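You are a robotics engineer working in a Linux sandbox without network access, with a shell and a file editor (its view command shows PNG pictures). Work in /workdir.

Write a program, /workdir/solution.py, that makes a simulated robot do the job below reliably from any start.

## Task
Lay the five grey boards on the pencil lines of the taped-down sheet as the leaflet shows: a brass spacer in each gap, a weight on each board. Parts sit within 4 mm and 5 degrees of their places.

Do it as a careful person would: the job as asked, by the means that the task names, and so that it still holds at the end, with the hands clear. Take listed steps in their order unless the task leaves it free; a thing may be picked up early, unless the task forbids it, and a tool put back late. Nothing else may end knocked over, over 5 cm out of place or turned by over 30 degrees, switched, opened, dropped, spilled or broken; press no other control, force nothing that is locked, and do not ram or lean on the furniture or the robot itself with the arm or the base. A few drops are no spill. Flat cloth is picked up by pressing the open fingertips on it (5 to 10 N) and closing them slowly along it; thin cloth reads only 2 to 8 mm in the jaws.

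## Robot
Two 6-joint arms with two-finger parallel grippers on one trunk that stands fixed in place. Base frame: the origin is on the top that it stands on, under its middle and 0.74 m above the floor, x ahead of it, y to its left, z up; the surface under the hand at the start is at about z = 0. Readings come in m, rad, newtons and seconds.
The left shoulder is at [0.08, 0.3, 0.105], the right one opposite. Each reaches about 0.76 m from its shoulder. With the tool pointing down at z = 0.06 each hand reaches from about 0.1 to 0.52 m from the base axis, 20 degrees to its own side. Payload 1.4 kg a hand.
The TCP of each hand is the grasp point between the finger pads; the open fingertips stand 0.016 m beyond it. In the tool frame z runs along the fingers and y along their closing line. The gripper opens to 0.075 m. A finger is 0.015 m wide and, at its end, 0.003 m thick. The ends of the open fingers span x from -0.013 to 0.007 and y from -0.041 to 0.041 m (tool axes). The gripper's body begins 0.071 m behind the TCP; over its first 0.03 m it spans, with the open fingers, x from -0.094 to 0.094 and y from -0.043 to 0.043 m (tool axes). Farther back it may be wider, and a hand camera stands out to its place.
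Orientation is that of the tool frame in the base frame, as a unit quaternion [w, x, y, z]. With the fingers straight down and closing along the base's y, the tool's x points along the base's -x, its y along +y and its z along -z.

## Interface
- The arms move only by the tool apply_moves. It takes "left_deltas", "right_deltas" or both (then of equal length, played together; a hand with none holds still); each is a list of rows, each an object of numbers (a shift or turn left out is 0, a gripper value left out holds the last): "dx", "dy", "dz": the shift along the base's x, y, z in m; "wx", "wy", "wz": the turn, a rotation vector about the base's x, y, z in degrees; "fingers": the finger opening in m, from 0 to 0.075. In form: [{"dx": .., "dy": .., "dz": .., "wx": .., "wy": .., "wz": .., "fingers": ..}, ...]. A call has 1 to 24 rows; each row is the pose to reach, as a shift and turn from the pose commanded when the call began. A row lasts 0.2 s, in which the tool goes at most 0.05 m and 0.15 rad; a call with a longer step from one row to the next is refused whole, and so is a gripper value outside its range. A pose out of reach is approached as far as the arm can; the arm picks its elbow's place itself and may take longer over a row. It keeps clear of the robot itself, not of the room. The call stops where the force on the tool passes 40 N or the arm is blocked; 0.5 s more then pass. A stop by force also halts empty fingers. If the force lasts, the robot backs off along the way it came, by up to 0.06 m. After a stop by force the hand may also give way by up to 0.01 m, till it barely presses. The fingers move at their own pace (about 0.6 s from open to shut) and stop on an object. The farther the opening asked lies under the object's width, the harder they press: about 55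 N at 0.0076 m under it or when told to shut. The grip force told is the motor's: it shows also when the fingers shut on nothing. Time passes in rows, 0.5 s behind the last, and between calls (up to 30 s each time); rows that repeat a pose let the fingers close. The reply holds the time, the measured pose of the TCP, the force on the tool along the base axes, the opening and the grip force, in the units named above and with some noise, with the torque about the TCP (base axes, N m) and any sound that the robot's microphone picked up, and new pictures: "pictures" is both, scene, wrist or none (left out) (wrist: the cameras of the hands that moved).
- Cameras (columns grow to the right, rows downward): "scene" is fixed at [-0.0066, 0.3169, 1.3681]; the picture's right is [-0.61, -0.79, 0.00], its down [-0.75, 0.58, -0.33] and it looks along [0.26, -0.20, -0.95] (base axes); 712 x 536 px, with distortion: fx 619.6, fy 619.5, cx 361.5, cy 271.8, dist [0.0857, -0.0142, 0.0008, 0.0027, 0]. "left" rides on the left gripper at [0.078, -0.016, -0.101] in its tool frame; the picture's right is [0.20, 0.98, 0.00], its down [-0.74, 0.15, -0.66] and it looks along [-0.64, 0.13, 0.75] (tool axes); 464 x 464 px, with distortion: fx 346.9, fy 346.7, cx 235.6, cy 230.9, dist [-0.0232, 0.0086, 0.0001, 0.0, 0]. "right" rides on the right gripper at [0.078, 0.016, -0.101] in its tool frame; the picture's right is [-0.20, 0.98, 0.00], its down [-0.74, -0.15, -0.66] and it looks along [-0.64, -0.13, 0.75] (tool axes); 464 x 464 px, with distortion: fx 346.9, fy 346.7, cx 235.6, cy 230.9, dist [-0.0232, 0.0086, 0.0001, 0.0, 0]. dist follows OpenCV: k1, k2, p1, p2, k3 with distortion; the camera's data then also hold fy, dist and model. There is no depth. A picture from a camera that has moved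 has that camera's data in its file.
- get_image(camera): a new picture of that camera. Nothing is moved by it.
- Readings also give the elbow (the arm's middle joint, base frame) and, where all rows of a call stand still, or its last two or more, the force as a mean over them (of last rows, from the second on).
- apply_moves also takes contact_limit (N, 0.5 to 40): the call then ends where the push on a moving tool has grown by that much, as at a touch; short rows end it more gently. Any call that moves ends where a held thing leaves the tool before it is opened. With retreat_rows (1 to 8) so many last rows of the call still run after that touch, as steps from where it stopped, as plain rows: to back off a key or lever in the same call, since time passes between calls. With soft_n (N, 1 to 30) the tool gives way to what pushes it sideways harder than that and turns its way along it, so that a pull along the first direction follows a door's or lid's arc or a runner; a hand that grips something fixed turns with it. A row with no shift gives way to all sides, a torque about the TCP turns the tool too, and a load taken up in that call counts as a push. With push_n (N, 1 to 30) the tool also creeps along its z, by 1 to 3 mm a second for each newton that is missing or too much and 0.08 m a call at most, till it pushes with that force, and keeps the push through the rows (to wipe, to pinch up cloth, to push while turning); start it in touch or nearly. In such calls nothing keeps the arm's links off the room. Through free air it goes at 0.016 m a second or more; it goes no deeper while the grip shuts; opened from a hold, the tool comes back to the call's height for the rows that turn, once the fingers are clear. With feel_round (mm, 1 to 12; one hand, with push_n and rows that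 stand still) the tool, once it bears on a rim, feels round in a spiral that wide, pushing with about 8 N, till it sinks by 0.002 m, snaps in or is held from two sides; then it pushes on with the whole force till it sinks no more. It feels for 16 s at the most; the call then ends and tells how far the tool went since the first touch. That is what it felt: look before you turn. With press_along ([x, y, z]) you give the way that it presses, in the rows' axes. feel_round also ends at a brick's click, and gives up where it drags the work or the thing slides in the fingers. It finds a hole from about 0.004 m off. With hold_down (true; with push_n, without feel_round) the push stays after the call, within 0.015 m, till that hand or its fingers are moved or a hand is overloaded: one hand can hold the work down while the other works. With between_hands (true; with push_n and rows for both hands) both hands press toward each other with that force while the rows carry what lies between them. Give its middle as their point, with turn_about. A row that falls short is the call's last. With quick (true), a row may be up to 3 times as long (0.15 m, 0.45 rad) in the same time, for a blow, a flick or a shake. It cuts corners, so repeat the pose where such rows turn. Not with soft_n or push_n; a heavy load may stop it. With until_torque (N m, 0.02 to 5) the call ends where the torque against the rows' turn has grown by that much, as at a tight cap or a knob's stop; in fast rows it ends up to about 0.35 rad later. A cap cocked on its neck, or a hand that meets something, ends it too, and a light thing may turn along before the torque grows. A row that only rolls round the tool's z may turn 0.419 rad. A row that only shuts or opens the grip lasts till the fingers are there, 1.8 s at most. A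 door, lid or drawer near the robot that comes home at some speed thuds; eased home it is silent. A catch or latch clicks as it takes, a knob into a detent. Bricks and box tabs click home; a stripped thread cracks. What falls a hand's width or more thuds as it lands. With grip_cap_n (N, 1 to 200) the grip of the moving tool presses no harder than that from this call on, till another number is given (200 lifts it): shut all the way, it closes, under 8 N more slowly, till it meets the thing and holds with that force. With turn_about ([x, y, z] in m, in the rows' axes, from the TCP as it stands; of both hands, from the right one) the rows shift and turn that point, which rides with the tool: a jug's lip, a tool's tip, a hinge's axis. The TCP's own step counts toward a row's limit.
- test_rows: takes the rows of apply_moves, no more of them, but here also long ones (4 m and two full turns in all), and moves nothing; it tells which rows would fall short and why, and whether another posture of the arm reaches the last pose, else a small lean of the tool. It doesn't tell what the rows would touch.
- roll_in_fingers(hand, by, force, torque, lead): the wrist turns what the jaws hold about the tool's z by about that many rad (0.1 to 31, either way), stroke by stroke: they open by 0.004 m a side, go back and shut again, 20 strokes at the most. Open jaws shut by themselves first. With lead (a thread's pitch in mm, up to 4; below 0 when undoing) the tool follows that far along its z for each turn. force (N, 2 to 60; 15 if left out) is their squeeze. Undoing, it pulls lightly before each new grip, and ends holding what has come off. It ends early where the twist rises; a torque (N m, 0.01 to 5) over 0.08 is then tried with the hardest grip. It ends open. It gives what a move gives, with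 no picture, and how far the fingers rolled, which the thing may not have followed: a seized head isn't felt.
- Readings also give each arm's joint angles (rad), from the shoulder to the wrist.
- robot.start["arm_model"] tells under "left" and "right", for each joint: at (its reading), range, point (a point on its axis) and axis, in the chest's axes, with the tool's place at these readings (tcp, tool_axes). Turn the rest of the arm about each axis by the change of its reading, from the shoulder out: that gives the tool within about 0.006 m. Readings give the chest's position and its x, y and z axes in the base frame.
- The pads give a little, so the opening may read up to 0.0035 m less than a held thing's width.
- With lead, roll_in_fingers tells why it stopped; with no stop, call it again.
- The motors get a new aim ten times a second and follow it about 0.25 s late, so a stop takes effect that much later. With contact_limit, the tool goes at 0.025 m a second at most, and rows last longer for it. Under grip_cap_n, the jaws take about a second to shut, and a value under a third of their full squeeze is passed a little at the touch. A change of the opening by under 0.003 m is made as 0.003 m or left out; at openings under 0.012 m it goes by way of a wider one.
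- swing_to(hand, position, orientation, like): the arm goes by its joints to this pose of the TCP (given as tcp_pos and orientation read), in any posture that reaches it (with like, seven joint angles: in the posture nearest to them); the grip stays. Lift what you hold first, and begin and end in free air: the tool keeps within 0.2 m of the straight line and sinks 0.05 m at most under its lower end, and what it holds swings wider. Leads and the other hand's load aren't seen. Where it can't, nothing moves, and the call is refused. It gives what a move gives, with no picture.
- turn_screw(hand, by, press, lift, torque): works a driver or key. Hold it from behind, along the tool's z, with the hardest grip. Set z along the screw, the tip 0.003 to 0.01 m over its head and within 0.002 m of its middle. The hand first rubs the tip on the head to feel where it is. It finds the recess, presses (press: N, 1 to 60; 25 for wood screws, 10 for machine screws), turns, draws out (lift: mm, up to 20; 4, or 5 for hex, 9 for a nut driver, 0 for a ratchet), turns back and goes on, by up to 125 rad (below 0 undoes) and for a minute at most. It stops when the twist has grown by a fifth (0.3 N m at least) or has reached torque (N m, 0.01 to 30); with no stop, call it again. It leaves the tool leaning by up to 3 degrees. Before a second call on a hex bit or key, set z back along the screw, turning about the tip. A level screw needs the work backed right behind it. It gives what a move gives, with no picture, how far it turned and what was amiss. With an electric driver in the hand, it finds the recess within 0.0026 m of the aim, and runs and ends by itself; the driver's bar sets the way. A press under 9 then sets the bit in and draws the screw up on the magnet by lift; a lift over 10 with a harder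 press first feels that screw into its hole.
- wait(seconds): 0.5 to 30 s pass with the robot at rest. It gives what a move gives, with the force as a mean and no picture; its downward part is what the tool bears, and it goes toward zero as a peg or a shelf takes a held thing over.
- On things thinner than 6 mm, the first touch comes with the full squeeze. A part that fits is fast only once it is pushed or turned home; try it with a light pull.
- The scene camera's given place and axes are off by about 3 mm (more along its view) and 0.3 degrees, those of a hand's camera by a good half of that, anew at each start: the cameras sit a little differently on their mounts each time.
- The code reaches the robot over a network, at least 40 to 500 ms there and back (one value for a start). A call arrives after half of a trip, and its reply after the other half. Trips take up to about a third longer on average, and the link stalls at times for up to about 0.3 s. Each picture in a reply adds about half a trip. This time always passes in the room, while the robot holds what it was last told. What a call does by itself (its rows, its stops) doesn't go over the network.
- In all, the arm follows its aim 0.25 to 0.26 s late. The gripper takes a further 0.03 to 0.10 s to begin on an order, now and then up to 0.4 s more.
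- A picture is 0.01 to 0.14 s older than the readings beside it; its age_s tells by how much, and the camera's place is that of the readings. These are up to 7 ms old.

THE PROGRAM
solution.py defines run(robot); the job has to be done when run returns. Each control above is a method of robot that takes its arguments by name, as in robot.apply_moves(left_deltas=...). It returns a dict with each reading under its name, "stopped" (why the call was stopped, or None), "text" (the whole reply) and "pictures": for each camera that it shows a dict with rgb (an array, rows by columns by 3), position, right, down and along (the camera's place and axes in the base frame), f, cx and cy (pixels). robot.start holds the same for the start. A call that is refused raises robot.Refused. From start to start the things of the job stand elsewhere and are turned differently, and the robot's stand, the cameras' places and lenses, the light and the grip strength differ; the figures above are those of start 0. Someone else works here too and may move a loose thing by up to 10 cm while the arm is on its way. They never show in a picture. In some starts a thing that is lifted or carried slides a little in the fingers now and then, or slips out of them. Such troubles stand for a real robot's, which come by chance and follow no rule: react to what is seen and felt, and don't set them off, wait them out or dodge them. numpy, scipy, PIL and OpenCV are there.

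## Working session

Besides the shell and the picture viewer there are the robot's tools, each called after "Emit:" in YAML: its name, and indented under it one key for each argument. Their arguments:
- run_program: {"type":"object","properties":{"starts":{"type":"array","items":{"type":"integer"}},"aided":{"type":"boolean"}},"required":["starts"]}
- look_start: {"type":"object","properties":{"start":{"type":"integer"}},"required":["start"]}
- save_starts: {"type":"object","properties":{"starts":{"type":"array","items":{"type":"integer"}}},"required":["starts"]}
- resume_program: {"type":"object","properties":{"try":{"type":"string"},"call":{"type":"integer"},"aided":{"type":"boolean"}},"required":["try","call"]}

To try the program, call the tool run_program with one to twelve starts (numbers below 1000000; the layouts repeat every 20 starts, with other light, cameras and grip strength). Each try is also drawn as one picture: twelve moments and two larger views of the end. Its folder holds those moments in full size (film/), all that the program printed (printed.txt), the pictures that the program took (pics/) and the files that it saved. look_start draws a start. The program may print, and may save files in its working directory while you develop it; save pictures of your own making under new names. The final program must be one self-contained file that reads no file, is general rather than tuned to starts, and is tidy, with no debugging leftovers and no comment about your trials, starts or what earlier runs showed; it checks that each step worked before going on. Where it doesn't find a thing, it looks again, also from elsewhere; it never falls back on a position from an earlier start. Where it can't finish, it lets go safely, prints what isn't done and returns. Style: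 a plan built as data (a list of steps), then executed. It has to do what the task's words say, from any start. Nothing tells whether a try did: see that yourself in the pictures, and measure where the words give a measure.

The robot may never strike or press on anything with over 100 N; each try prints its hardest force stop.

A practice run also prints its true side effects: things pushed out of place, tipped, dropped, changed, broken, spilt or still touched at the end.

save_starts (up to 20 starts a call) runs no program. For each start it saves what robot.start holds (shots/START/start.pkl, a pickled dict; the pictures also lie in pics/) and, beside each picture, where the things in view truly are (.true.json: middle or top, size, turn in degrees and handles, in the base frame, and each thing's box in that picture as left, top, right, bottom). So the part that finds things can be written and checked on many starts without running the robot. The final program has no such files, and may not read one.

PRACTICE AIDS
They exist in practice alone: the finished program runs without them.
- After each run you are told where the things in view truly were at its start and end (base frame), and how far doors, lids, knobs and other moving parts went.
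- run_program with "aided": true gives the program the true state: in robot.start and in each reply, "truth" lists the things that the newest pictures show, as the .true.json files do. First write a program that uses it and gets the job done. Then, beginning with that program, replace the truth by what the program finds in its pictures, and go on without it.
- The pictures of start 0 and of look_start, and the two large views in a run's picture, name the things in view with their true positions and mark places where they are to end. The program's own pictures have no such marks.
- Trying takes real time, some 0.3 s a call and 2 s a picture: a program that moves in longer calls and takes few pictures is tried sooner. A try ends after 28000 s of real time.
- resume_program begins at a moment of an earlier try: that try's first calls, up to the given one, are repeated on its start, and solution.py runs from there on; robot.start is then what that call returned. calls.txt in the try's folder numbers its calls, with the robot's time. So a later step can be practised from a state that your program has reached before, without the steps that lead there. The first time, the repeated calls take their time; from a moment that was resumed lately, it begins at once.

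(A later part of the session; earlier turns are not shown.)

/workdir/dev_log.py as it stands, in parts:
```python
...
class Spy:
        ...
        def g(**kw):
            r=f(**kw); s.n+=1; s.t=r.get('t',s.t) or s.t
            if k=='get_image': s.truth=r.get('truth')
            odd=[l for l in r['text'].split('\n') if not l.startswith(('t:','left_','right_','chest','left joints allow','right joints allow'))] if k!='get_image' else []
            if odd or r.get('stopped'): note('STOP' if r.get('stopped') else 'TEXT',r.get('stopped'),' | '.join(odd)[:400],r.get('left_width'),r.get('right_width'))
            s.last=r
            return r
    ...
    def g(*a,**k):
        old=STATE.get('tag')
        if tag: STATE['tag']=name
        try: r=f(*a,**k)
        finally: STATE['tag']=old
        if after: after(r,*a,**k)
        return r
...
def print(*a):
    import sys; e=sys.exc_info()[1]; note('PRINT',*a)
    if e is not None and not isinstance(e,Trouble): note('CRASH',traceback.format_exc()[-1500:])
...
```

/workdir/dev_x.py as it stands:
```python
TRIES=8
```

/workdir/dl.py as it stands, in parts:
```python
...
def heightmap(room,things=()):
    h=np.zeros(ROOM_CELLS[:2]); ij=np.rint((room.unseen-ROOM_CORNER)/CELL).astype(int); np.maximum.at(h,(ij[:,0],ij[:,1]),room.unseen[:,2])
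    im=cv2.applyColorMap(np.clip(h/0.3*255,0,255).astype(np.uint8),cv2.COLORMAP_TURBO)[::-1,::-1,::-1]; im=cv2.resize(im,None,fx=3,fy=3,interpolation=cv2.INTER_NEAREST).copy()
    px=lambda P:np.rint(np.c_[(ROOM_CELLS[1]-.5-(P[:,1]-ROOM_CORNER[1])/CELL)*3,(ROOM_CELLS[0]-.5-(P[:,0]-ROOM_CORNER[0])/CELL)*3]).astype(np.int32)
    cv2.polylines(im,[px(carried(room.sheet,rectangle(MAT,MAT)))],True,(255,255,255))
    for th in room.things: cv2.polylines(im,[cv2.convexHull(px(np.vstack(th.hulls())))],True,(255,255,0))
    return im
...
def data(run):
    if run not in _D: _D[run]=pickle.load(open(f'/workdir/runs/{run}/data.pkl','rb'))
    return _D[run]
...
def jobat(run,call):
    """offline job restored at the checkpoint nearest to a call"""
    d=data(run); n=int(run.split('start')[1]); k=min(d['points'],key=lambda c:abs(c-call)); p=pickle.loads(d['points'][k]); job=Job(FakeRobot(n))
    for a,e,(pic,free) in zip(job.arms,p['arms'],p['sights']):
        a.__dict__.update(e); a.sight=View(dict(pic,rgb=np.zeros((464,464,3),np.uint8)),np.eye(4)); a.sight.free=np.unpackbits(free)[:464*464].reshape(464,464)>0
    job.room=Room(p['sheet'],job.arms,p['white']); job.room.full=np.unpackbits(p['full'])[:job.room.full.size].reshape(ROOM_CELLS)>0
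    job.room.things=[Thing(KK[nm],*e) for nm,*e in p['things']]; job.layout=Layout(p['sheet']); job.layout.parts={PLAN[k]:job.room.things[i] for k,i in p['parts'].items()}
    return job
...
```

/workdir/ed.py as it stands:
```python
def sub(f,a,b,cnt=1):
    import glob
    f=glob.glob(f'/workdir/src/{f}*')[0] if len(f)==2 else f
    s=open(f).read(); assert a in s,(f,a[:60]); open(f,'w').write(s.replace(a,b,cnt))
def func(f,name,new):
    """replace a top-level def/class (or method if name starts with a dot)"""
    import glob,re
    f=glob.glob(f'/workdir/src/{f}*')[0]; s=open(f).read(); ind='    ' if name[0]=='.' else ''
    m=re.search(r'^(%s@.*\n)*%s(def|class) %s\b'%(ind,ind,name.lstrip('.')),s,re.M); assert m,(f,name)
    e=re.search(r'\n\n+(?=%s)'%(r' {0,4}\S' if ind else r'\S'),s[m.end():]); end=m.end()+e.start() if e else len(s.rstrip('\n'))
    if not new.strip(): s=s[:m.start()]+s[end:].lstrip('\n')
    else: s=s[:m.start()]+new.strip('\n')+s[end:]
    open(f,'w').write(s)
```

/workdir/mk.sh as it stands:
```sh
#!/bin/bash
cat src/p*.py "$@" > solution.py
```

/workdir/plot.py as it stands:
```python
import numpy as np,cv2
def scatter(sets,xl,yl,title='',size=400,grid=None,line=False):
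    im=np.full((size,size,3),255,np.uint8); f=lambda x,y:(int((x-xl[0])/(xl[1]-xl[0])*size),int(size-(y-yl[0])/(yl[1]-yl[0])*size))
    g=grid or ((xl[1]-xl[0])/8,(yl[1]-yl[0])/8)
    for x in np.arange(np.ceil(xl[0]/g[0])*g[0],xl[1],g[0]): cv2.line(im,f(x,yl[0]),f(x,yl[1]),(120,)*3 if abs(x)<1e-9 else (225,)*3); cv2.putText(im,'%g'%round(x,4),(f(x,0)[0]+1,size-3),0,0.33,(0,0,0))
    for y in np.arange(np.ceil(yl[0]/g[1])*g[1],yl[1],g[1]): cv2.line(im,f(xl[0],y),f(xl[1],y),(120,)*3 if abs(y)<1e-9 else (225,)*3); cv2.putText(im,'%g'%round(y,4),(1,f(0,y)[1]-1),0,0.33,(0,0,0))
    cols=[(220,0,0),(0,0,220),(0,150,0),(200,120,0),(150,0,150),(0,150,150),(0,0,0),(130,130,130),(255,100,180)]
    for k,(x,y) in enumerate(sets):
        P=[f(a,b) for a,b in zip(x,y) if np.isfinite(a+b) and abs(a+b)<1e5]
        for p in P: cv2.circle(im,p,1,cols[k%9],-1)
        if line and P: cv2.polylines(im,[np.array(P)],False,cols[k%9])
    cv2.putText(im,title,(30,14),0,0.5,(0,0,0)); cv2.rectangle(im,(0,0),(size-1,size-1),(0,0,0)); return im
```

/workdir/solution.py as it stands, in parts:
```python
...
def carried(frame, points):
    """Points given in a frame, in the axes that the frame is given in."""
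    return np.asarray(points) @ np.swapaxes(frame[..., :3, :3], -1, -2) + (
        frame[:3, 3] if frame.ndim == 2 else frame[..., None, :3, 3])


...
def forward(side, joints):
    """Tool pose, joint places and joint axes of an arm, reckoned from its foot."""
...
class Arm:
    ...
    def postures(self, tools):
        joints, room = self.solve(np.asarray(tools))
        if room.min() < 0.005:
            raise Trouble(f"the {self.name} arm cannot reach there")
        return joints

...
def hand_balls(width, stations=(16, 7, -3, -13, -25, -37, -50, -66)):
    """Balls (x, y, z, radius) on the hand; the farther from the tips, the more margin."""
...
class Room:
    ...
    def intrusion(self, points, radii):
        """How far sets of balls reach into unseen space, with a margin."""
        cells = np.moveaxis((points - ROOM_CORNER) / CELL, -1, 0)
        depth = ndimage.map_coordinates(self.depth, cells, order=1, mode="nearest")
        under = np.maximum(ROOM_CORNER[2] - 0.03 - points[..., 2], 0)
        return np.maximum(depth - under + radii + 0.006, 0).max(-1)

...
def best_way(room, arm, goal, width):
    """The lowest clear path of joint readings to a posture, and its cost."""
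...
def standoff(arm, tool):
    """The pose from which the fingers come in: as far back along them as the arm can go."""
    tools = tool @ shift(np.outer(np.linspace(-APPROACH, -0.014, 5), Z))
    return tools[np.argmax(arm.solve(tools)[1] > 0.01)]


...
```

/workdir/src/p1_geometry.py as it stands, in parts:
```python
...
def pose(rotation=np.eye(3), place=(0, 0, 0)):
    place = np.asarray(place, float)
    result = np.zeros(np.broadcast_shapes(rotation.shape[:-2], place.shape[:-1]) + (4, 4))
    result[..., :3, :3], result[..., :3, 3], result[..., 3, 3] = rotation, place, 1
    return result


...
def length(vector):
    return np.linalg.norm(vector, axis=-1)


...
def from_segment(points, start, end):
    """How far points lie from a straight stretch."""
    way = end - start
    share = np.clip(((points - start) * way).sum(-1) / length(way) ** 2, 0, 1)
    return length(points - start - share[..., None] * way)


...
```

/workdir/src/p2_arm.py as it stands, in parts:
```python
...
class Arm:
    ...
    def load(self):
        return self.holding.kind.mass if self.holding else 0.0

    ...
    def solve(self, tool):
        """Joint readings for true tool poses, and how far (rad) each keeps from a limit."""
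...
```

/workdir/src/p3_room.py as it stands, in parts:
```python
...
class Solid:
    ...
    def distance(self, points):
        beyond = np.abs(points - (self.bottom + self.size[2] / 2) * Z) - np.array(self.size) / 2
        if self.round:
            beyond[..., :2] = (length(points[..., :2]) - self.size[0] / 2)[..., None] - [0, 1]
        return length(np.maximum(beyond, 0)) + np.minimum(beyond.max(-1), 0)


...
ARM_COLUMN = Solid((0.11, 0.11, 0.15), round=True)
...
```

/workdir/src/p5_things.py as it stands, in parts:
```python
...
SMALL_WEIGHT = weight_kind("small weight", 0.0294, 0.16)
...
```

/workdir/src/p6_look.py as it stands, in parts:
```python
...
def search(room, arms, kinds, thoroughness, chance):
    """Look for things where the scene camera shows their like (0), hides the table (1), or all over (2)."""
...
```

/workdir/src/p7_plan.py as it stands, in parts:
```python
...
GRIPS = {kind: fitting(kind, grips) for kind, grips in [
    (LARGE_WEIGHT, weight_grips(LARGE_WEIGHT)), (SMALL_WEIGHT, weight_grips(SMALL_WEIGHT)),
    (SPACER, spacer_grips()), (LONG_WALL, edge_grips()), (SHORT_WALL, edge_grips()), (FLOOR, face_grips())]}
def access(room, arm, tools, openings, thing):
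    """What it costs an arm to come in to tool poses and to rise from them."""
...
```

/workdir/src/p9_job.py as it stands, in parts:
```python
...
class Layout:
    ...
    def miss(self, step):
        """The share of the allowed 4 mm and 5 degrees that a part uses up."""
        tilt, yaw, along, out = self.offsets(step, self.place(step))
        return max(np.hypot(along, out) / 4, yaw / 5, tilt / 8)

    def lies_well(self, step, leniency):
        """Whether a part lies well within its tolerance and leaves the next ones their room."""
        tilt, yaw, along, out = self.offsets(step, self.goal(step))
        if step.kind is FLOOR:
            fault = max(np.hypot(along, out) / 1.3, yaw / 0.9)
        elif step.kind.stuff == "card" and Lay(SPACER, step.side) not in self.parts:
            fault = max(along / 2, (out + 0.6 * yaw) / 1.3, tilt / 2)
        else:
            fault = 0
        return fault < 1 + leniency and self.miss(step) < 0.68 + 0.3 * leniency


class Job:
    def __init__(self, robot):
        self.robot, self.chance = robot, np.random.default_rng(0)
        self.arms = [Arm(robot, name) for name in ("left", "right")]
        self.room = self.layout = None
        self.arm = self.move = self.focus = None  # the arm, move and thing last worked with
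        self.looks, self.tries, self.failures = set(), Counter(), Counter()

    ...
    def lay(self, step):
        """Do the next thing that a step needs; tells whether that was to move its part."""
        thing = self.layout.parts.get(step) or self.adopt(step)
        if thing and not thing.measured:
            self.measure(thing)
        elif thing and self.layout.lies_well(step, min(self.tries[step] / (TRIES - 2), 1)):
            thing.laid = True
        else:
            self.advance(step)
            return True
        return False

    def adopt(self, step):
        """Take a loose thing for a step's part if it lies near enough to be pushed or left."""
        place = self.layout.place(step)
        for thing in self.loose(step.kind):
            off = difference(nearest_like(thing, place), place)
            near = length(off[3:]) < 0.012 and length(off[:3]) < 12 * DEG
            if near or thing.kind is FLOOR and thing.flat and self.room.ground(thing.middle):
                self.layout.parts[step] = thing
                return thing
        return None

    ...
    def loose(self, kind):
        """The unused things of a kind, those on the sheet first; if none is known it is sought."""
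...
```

```bash
cd /workdir; python ev.py 025_start150 0 2000 120 | cut -c1-330; cat o1.txt
```

```text
421 spN: Rc82t11w4> l0(.87,1mm,8°) w3.9 p2(.20,1mm,1°) p3(.24,1mm,1°) put
440 spN: Rc44t45w26> l4(.87,4mm,2°) w25.4 p6(.84,1mm,2°) p7(.84,0mm,0°) put
457 spN: Rc8t30w12 l8(.86,2mm,37°) w11.3 p10(.81,1mm,0°) p11(.76,0mm,0°) put l12(.79,1mm,1°) => 0.25 [0.8 -0.1 0.6] [0.9 0.4 0.4]
478 REVIEW stock14 flagged 8 10 11 12 13 l18(.84,1mm,1°) => 0.57 [1.0 1.8 0.4] [0.4 0.4 -1.1] l20(.90,1mm,1°) => 0.62 [-2.1 0.5 0.3] [0.7 -0.7 0.2] l22(.80,0mm,0°) => 0.70 [0.6 1.2 0.1] [0.1 0.3 0.3]
498 spL: Lc4t43w12 l24(.92,1mm,0°) w11.3 p26(.75,2mm,2°) p27(.76,0mm,0°) put l28(.91,1mm,1°) => 0.54 [0.8 0.5 0.1] [-0.2 0.5 -0.0] l30(.88,1mm,3°) => 0.27 [0.9 0.4 0.6] [2.2 -0.3 0.2] l32(.83,1mm,4°) => 0.63 [0.9 0.1 0.5] [5.0 0.3 -0.0]
530 REVIEW stock14 flagged 6 10 12 13 11 l38(.68,3mm,1°) => 1.19 [0.8 3.9 0.3] [-0.3 0.3 -0.7]
545 lowaL: l40(.86,1mm,0°) pushL[010]t0 l42(.80,1mm,2°) => 0.40 [0.8 0.6 0.2] [2.2 0.0 0.0]
565 REVIEW stock14 flagged 10 12 13 11 l48(.91,1mm,3°) => 0.53 [-1.9 0.2 0.2] [0.2 0.1 0.6] l50(.89,2mm,3°) => 0.19 [0.4 -0.5 0.7] [-0.3 0.5 0.0] l52(.88,1mm,1°) => 0.30 [1.2 0.4 0.4] [2.2 -0.0 0.3] l54(.88,1mm,2°) => 0.47 [1.2 0.3 -0.1] [2.8 1.0 -0.0]
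592 REVIEW stock14 flagged 13 11 l59(.89,1mm,1°) => 0.18 [0.5 -0.6 0.2] [-0.3 -0.5 0.0] l61(.87,0mm,2°) => 0.62 [1.2 0.3 -0.2] [4.8 1.0 -0.1]
610 smweF: Rc2t30w18 l63(.86,1mm,7°) w16.8 p65(.84,0mm,0°) p66(.82,0mm,1°) put l67(.90,2mm,3°) => 0.44 [-1.6 0.7 -0.2] [-0.1 -0.1 3.4]
636 smweL: Rc2t30w18 l69(.93,1mm,3°) w16.8 p71(.80,0mm,0°) p72(.85,0mm,0°) put l73(.87,1mm,4°) => 0.25 [0.8 0.6 -0.1] [-0.1 0.2 -3.8]
660 smweR: Rc2t30w18 l75(.93,3mm,1°) w16.8 p77(.86,1mm,1°) p78(.86,0mm,0°) put l79(.74,2mm,5°) => 0.42 [-1.6 -0.5 0.1] [0.2 -0.2 -4.6]
682 smweN: Rc19t46w18 l81(.93,0mm,0°) w16.8 p83(.62,1mm,1°) p84(.74,2mm,2°) put l85(.74,3mm,1°) => 0.75 [1.3 -2.7 0.0] [-0.1 -0.4 -0.5]
707 smweN: Rc1t10w18 l87(.87,1mm,4°) w16.8 p89(.80,0mm,0°) p90(.82,0mm,0°) put l91(.76,1mm,3°) => 0.22 [0.7 0.5 0.1] [-0.1 0.1 2.7]
729 REVIEW stock14 flagged 10 12 l97(.90,1mm,2°) => 0.60 [-2.2 0.2 0.8] [2.2 -0.3 0.2] l99(.89,1mm,1°) => 0.35 [1.3 0.2 0.9] [2.6 0.9 -0.1] !PRINT All steps are done. END 101 views
  9 149 lay long wall (right) at [404.  34.  13.] local [ 27. -30.] up 1.0 pick inf | near floor board 39
  36 155 lay long wall (right) at [456. 325.   1.] local [ 73. 264.] up 1.0 pick inf | near long wall 38
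long wall noway 2 of 150 costs [14. 16. 21. 28. 36.] 327s
  104 156 lay short wall (near) at [211. 309.   1.] local [-61. 194.] up 1.0 pick inf | near long wall 123
short wall noway 1 of 150 costs [15. 17. 20. 28. 44.] 313s
small weight noway 0 of 150 costs [ 1.  8. 14. 23. 41.] 205s
```

View /workdir/runs/025_start150/film.png

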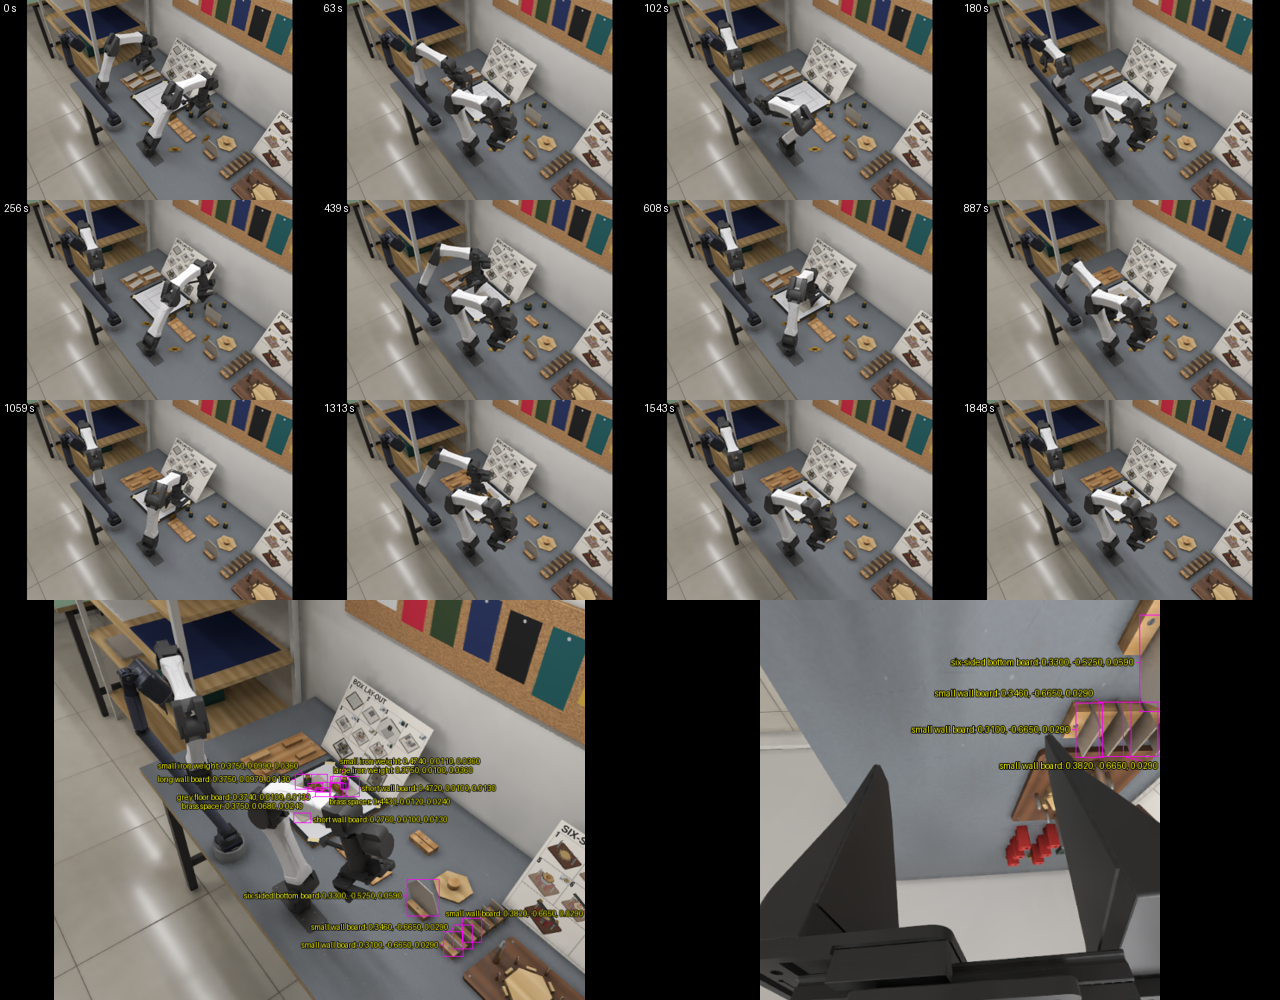

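```bash
cd /workdir && cat > e1.py <<'EOF'
from ed import *
sub('p9','self.miss(step) < 0.68 + 0.3 * leniency','self.miss(step) < 0.7 + 0.28 * leniency')
sub('p9','''        elif thing and self.layout.lies_well(step, min(self.tries[step] / (TRIES - 2), 1)):
            thing.laid = True
''','''        elif thing and self.layout.lies_well(step, self.leniency(step)):
            thing.laid = True
            self.passed.add(step)
''')
sub('p9','''    def adopt(self, step):''','''    def leniency(self, step):
        """From 0 to 1: it grows with the tries, and once a part has been found to lie well."""
        return min(self.tries[step] / (TRIES - 2) + 0.3 * (step in self.passed), 1)

    def adopt(self, step):''')
sub('p9','''        self.looks, self.tries, self.failures = set(), Counter(), Counter()''','''        self.looks, self.passed = set(), set()
        self.tries, self.failures = Counter(), Counter()''')
EOF
python e1.py && ./mk.sh dev_log.py dev_r.py dev_x.py && python -c "import solution"
```

```text
(no output)
```

Emit:
resume_program:
  try: "024_start149"
  call: 482
  aided: true

```text
start 149: the program ran to its end; ended at 1554 s after 244 calls; force stops 0; side effects: none; picture: runs/026_start149/film.png
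truly, at the start (base frame, m): grey floor board middle [0.515, -0.3, 0.061], turned 0.0 degrees; long wall board middle [0.471, 0.385, 0.021], turned -90.0 degrees; long wall board middle [0.465, 0.306, 0.021], turned -85.0 degrees; short wall board middle [0.318, 0.394, 0.021], turned -83.0 degrees; short wall board middle [0.327, 0.309, 0.021], turned -90.0 degrees; brass spacer middle [0.661, -0.183, 0.012], turned 162.0 degrees; brass spacer middle [0.206, -0.272, 0.012], turned 49.0 degrees; brass spacer middle [0.349, -0.358, 0.017], turned -162.0 degrees; large iron weight middle [0.403, -0.184, 0.022], turned 11.0 degrees; small iron weight middle [0.148, -0.132, 0.022], turned 82.0 degrees; small iron weight middle [0.453, -0.257, 0.022], turned -52.0 degrees; small iron weight middle [0.13, -0.348, 0.022], turned 21.0 degrees; six-sided bottom board middle [0.33, -0.475, 0.059], turned -180.0 degrees; pressing pad middle [0.465, -0.475, 0.015], turned -90.0 degrees; leaflet middle [0.644, 0.09, 0.133], turned -90.0 degrees; small wall board middle [0.382, -0.615, 0.029], turned -90.0 degrees
truly, at the end (base frame, m): grey floor board middle [0.375, 0.059, 0.013], turned -91.0 degrees; long wall board middle [0.375, 0.148, 0.013], turned -90.0 degrees; long wall board middle [0.375, -0.029, 0.013], turned -90.0 degrees; short wall board middle [0.277, 0.059, 0.013], turned -180.0 degrees; short wall board middle [0.472, 0.06, 0.013], turned 180.0 degrees; brass spacer middle [0.373, 0.12, 0.024], turned -90.0 degrees; brass spacer middle [0.306, 0.062, 0.024], turned 179.0 degrees; brass spacer middle [0.375, 0.001, 0.024], turned 90.0 degrees; brass spacer middle [0.443, 0.062, 0.024], turned -1.0 degrees; large iron weight middle [0.374, 0.06, 0.036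], turned 23.0 degrees; small iron weight middle [0.377, 0.149, 0.036], turned 155.0 degrees; small iron weight middle [0.473, 0.061, 0.036], turned 178.0 degrees; small iron weight middle [0.375, -0.028, 0.036], turned -52.0 degrees; small iron weight middle [0.13, -0.348, 0.022], turned 21.0 degrees; six-sided bottom board middle [0.33, -0.475, 0.059], turned 180.0 degrees; small wall board middle [0.31, -0.615, 0.029], turned -90.0 degrees
```

```bash
cd /workdir; python ev.py 026_start149 0 2000 120 | cut -c1-330; cat runs/026_start149/printed.txt | tail -3
```

```text
482 REVIEW stock14 flagged 7 l5(.81,2mm,0°) => 1.06 [-0.6 3.8 -0.1] [0.3 -0.5 -0.0]
498 shwaF: l7(.85,1mm,0°) pushL[010]t20 l9(.87,1mm,1°) => 0.30 [-0.1 0.9 -0.2] [-0.6 0.8 0.2]
519 REVIEW stock14 flagged 10 11 l16(.91,2mm,1°) => 0.37 [-1.5 -0.5 -0.7] [0.5 0.1 -0.0] l18(.88,1mm,2°) => 0.66 [-1.3 2.1 0.4] [-0.2 0.6 0.3]
541 REVIEW stock14 flagged 10 13 l25(.91,0mm,1°) => 0.42 [-1.7 -0.5 -0.9] [0.3 -0.4 -0.0] l27(.91,1mm,4°) => 0.76 [1.6 -0.5 -0.4] [6.0 -0.4 -0.2]
562 spN: Lc7t43w12 l29(.86,1mm,5°) w11.4 p31(.67,1mm,2°) p32(.71,1mm,1°) put l33(.86,2mm,6°) => 0.71 [2.1 -0.4 -0.7] [-5.7 0.2 -0.7]
583 REVIEW stock14 flagged 8 10 l40(.74,0mm,0°) => 0.34 [-1.1 0.8 -0.1] [0.5 -0.1 0.2] l42(.90,0mm,1°) => 0.42 [-1.5 -0.0 -0.8] [0.6 0.0 -0.3]
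604 smweF: Lc2t30w18 l44(.90,3mm,1°) w17.0 p46(.83,1mm,1°) p47(.81,1mm,1°) put l48(.81,1mm,1°) => 0.19 [-0.7 -0.3 -0.3] [-0.1 -0.2 1.0]
627 smweL: Lc2t31w18 l50(.84,3mm,1°) w17.0 p52(.77,1mm,0°) p53(.79,1mm,1°) put l54(.79,2mm,1°) => 0.52 [2.0 0.5 -0.0] [0.2 -0.5 0.4]
650 smweR: Rc2t20w18 l56(.88,3mm,2°) w17.0 p58(.84,0mm,1°) p59(.83,0mm,0°) put l60(.74,1mm,2°) => 0.30 [-0.6 -1.0 -0.1] [1.1 -0.5 0.9]
674 smweN: Rc43t16w18 <675 TEXT None right hand out of reach, approached as far as the arm can: row 12 (row 12: the arm would meet the robot's body> !the right arm stopped short (out of reach) <678 TEXT None right hand out of reach, approached as far as the arm can: row 1 (row 1: the arm would meet the robot's body; > !the right
691 smweN: Rc54t45w18 l64(.61,1mm,1°) <696 STOP stopped in row 19 (right hand): the arm was blocked (forearm on something outside); the commanded pose is now the m> !the right arm stopped short (stopped in row 19 (right hand): the arm w <697 TEXT None stops so far: 1 0.075 0.0402> <698 TEXT None stops so far: 1 0.075 0.0482> <69
703 smweN: Rc51t30w18 <704 TEXT None stops so far: 1 0.075 0.075> <706 TEXT None stops so far: 1 0.075 0.075> l68(.68,3mm,1°) <708 TEXT None right hand out of reach, approached as far as the arm can: row 1 (row 1: the arm would meet the robot's body; > !the right arm stopped short (out of reach) <709 TEXT None stops so far: 1 0.
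715 smweN: Rc56t16w18 <716 TEXT None right hand out of reach, approached as far as the arm can: row 13 (row 13: the arm would meet the robot's body> !the right arm stopped short (out of reach) <717 TEXT None stops so far: 1 0.075 0.075> <718 TEXT None stops so far: 1 0.075 0.075> <719 TEXT None right hand out of reach, approache
```

```bash
cd /workdir && sed -n '/ADVANCE small weight (near)/,$p' runs/026_start149/events.txt | grep -v "TEXT None stops so far" | cut -c1-260 | head -50
```

```text
  674   1461 ADVANCE small weight (near)
  674   1461 MOVE small weight [132.4 -345.2 13.1] right cost 43 tilt 16 w 0.018 final
  675   1467 TEXT None right hand out of reach, approached as far as the arm can: row 12 (row 12: the arm would meet the robot's body; short by 0.005 m and 0.017 rad) 0.075 0.075
  675   1467 PRINT lay small weight (near): the right arm stopped short (out of reach)
  678   1469 TEXT None right hand out of reach, approached as far as the arm can: row 1 (row 1: the arm would meet the robot's body; short by 0.004 m and 0.035 rad) 0.075 0.075
  678   1469 PRINT lay small weight (near): the right arm stopped short (out of reach)
  681   1472 TEXT None right hand out of reach, approached as far as the arm can: row 1 (row 1: the arm would meet the robot's body; short by 0.007 m and 0.07 rad) 0.075 0.075
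  681   1472 PRINT lay small weight (near): the right arm stopped short (out of reach)
  684   1474 TEXT None right hand out of reach, approached as far as the arm can: row 1 (row 1: the arm would meet the robot's body; short by 0.006 m and 0.052 rad) 0.075 0.075
  684   1474 PRINT lay small weight (near): the right arm stopped short (out of reach)
  691   1485 stock 64 fbo lwa lwa lwe ssp ssp ssp ssp swa swa swe swe swe swe
  691   1485 ADVANCE small weight (near)
  691   1485 MOVE small weight [132.8 -344.8 13.4] right cost 54 tilt 45 w 0.018 final
  695   1495   fit locate small weight [64, 65] 0.61 [-0.9 0.8 0.8] [0.3 0.3 1.2]
  696   1500 STOP stopped in row 19 (right hand): the arm was blocked (forearm on something outside); the commanded pose is now the measured one the right forearm leant on something, up to 18 N | stops so far: 1 | stopped in row 19 (right hand): the arm was bl
  696   1500 PRINT lay small weight (near): the right arm stopped short (stopped in row 19 (right hand): the arm was blocked (forearm on something outside); the commanded pose is now the measured one)
  703   1510 stock 68 fbo lwa lwa lwe ssp ssp ssp ssp swa swa swe swe swe swe
  703   1510 ADVANCE small weight (near)
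  703   1510 MOVE small weight [132.5 -344.9 14.3] right cost 51 tilt 30 w 0.018 final
  707   1518   fit locate small weight [68, 69] 0.68 [-0.1 0.1 3.3] [0.0 1.3 0.7]
  708   1520 TEXT None right hand out of reach, approached as far as the arm can: row 1 (row 1: the arm would meet the robot's body; short by 0.011 m and 0.087 rad) | stops so far: 1 0.075 0.0466
  708   1520 PRINT lay small weight (near): the right arm stopped short (out of reach)
  715   1531 stock 72 fbo lwa lwa lwe ssp ssp ssp ssp swa swa swe swe swe swe
  715   1531 ADVANCE small weight (near)
  715   1531 MOVE small weight [132.6 -344.8 17.1] right cost 56 tilt 16 w 0.018 final
  716   1542 TEXT None right hand out of reach, approached as far as the arm can: row 13 (row 13: the arm would meet the robot's body; short by 0.006 m and 0.052 rad) | stops so far: 1 0.075 0.075
  716   1542 PRINT lay small weight (near): the right arm stopped short (out of reach)
  719   1545 TEXT None right hand out of reach, approached as far as the arm can: row 1 (row 1: the arm would meet the robot's body; short by 0.009 m and 0.122 rad) | stops so far: 1 0.075 0.075
  719   1545 PRINT lay small weight (near): the right arm stopped short (out of reach)
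  722   1548 TEXT None right hand out of reach, approached as far as the arm can: row 1 (row 1: the arm would meet the robot's body; short by 0.009 m and 0.122 rad) | stops so far: 1 0.075 0.075
  722   1548 PRINT lay small weight (near): the right arm stopped short (out of reach)
  722   1548 PRINT Giving up: too many tries to lay small weight (near).
  725   1550 TEXT None right hand out of reach, approached as far as the arm can: row 1 (row 1: the arm would meet the robot's body; short by 0.01 m and 0.14 rad) | stops so far: 1 0.075 0.075
  726   1554 PRINT Not done: lay small weight (near), review the whole layout.
  726   1554 END 72 views
```

View /workdir/runs/026_start149/film.png

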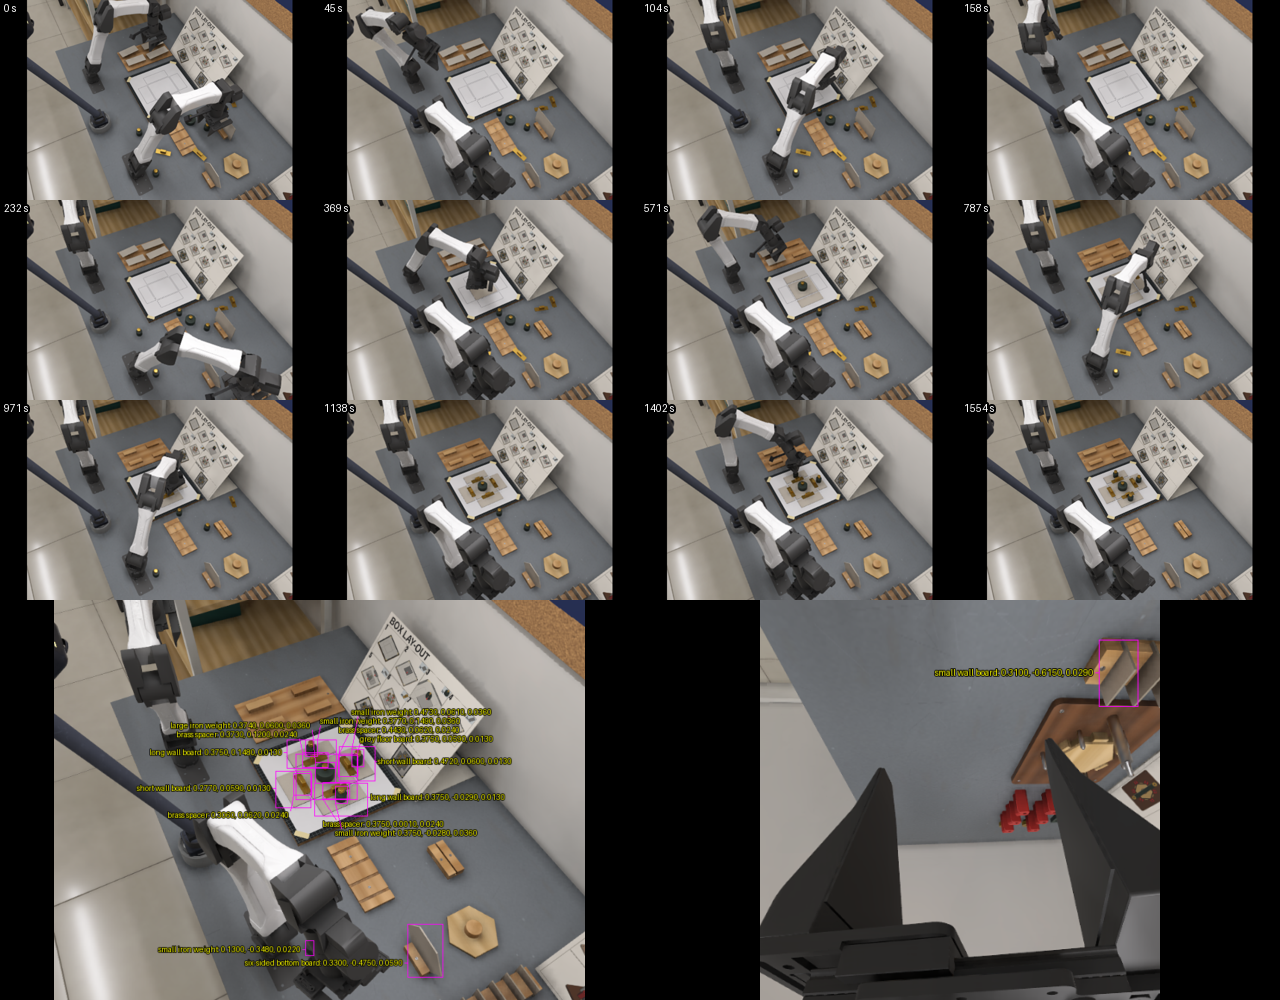

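```bash
cd /workdir; grep "blocked" runs/026_start149/events.txt | head -1 | cut -c1-900; cat > t88.py <<'EOF'
from dl import *
run='026_start149'; d=data(run)
for i,e in enumerate(d['views']):
    if i>=60 and e['joints'] is not None: print(i,e['call'],e['tag'],e['name'],np.degrees(e['joints']).round(),(e['tool'][:3,3]*1e3).round(),e['tool'][:3,2].round(2))
job=jobat(run,691); room=job.room; th=job.loose(SMALL_WEIGHT)[0]; G=GRIPS[SMALL_WEIGHT]
for arm in job.arms:
  tools=(th.pose@th.kind.symmetries)[:,None]@[g.tool for g in G[:12]]; c=access(room,arm,tools,[g.opening for g in G[:12]],th)
  for k in range(12):
    s=' '.join('%d:%.0f'%(10*y,c[y,k]) for y in range(36) if c[y,k]<np.inf)
    if s: y=c[:,k].argmin(); print(arm.name,k,'z',tools[y,k][:3,2].round(2),np.degrees(arm.solve(tools[y,k][None])[0][0]).round(),s)
EOF
python t88.py; ls runs/026_start149/film runs/026_start149/pics | head -30
```

```text
  696   1500 STOP stopped in row 19 (right hand): the arm was blocked (forearm on something outside); the commanded pose is now the measured one the right forearm leant on something, up to 18 N | stops so far: 1 | stopped in row 19 (right hand): the arm was blocked (forearm on something outside); the commanded pose is now the measured one 0.075 0.0402
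60 672 locate right [ 40.  40.  54.  81.  84. -39.] [393. -24. 104.] [ 0.02  0.12 -0.99]
61 674 locate right [24. 31. 76. 75. 74. 74.] [380. -59.  95.] [-0.11  0.22 -0.97]
62 689 look_round right [-25. -23. 128.  79.  91. -34.] [ 158. -374.  107.] [-0.05 -0.02 -1.  ]
63 691 look_round right [-16. -36. 133.  75.  95.  34.] [ 172. -320.  101.] [ 0.12 -0.14 -0.98]
64 693 locate right [-56. -10. 125.  85.  74. -33.] [ 136. -373.   99.] [ 0.05  0.4  -0.92]
65 695 locate right [-46.  13. 122.  86.  78. -24.] [ 145. -367.   72.] [-0.29  0.57 -0.77]
66 701 look_round right [-26. -25. 129.  79.  91. -28.] [ 146. -366.  104.] [-0.05 -0.   -1.  ]
67 703 look_round right [-10. -24. 129.  79.  88.  24.] [ 173. -295.  104.] [-0.04  0.02 -1.  ]
68 705 locate right [  7.  15. 127.  85. 102. -17.] [ 157. -332.   70.] [-0.66 -0.31 -0.69]
69 707 locate right [  2.   7. 128.  83.  98. -27.] [ 154. -337.   73.] [-0.59 -0.18 -0.79]
70 713 look_round right [-36. -21. 127.  78.  88.  26.] [ 173. -350.  103.] [-0.03  0.04 -1.  ]
71 715 look_round right [-20. -24. 128.  79.  90. -33.] [ 161. -363.  105.] [-0.05 -0.01 -1.  ]
right 0 z [-0.59  0.38 -0.71] [-34.  20. 126.  81.  90.   2.] 0:53 10:54 20:54 30:55 40:58 50:67 250:102 260:86 270:74 280:64 290:56 300:52 310:50 320:48 330:45 340:48 350:51
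right 1 z [-0.4  -0.31 -0.86] [  8.  -5. 141.  73. 103. -23.] 30:43 40:43 260:78 270:67
right 2 z [-0.23 -0.13 -0.96] [ -4. -19. 143.  71.  97. -27.] 30:46 280:72
runs/026_start149/film:
00_0s.png
01_45s.png
02_104s.png
03_158s.png
04_232s.png
05_369s.png
06_571s.png
07_787s.png
08_971s.png
09_1138s.png
10_1402s.png
11_1554s.png

runs/026_start149/pics:
534_right.json
534_right.png
537_left.json
537_left.png
539_left.json
539_left.png
542_right.json
542_right.png
544_right.json
544_right.png
546_right.json
546_right.png
548_right.json
548_right.png
551_right.json
```

```bash
cd /workdir && grep -l "test_rows" *.py runs/*/solution.py 2>/dev/null | head; ls -t *.py | head -30 | tr '\n' ' '; ls old; cat > t89.py <<'EOF'
from dl import *
run='026_start149'; d=data(run); job=jobat(run,691); room=job.room; arm=job.arms[1]; th=job.loose(SMALL_WEIGHT)[0]; G=GRIPS[SMALL_WEIGHT]
e=d['views'][65]; arm.joints=e['joints']; arm.tool=e['tool']
for y in (29,30,31,32,33):
    tl=th.pose@th.kind.symmetries[y]@G[0].tool; j=arm.postures(standoff(arm,tl)); cost,path=best_way(room,arm,j,.075)
    print(y,'way %.0f'%cost,np.degrees(path).round().tolist())
    T,P,_=forward(arm.side,arm.postures(tl)); b=hand_balls(.04); pts=carried(arm.foot@T,b[:,:3]); print('   wrist',(carried(arm.foot,P)[[3,4]]*1e3).round().tolist(),'intr %.0f'%(1e3*room.intrusion(pts,b[:,3])))
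im=heightmap(room); cv2.imwrite('v/a.png',cv2.resize(im,None,fx=2,fy=2,interpolation=0)[...,::-1])
EOF
python t89.py
```

```text
dev_e6.py
dev_e7.py
dev_e9.py
t62.py
runs/003_start0/solution.py
runs/008_start6/solution.py
runs/009_start11/solution.py
runs/009_start5/solution.py
runs/017_start18/solution.py
runs/022_start0/solution.py
t88.py solution.py e1.py dev_r.py t87.py t86.py t85.py t82.py t84.py t83.py t80.py t81.py t79.py t71.py t78.py t77.py t76.py dev_log.py t75.py t74.py t73.py t72.py t70.py t69.py t68.py t67.py t66.py t65.py t64.py t63.py a1.py
a10.py
a11.py
a12.py
a2.py
a3.py
a4.py
a5.py
a6.py
a7.py
a8.py
a9.py
e1.py
e2.py
e3.py
e4.py
kin.py
src_0103a
src_0103b
src_0103c
src_0103d
src_0103e
src_v1
29 way 17 [[-20.0, -23.0, 99.0, 79.0, 90.0, 0.0], [-61.0, 17.0, 123.0, 85.0, 80.0, 11.0]]
   wrist [[203.0, -542.0, 188.0], [176.0, -497.0, 135.0]] intr 3
30 way 15 [[-20.0, -23.0, 99.0, 79.0, 90.0, 0.0], [-54.0, 18.0, 121.0, 86.0, 82.0, 9.0]]
   wrist [[233.0, -530.0, 187.0], [201.0, -488.0, 135.0]] intr 0
31 way 13 [[-20.0, -23.0, 99.0, 79.0, 90.0, 0.0], [-47.0, 19.0, 120.0, 86.0, 85.0, 7.0]]
   wrist [[261.0, -512.0, 186.0], [224.0, -474.0, 135.0]] intr 0
32 way 12 [[-20.0, -23.0, 99.0, 79.0, 90.0, 0.0], [-40.0, 20.0, 120.0, 87.0, 87.0, 4.0]]
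   wrist [[285.0, -490.0, 186.0], [245.0, -456.0, 134.0]] intr 0
33 way 12 [[-20.0, -23.0, 99.0, 79.0, 90.0, 0.0], [-34.0, 20.0, 119.0, 87.0, 89.0, 2.0]]
   wrist [[306.0, -465.0, 185.0], [262.0, -435.0, 134.0]] intr 0
```

View /workdir/runs/026_start149/film/03_158s.png

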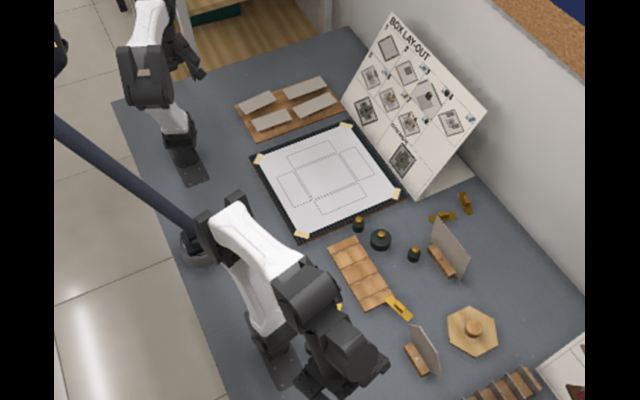

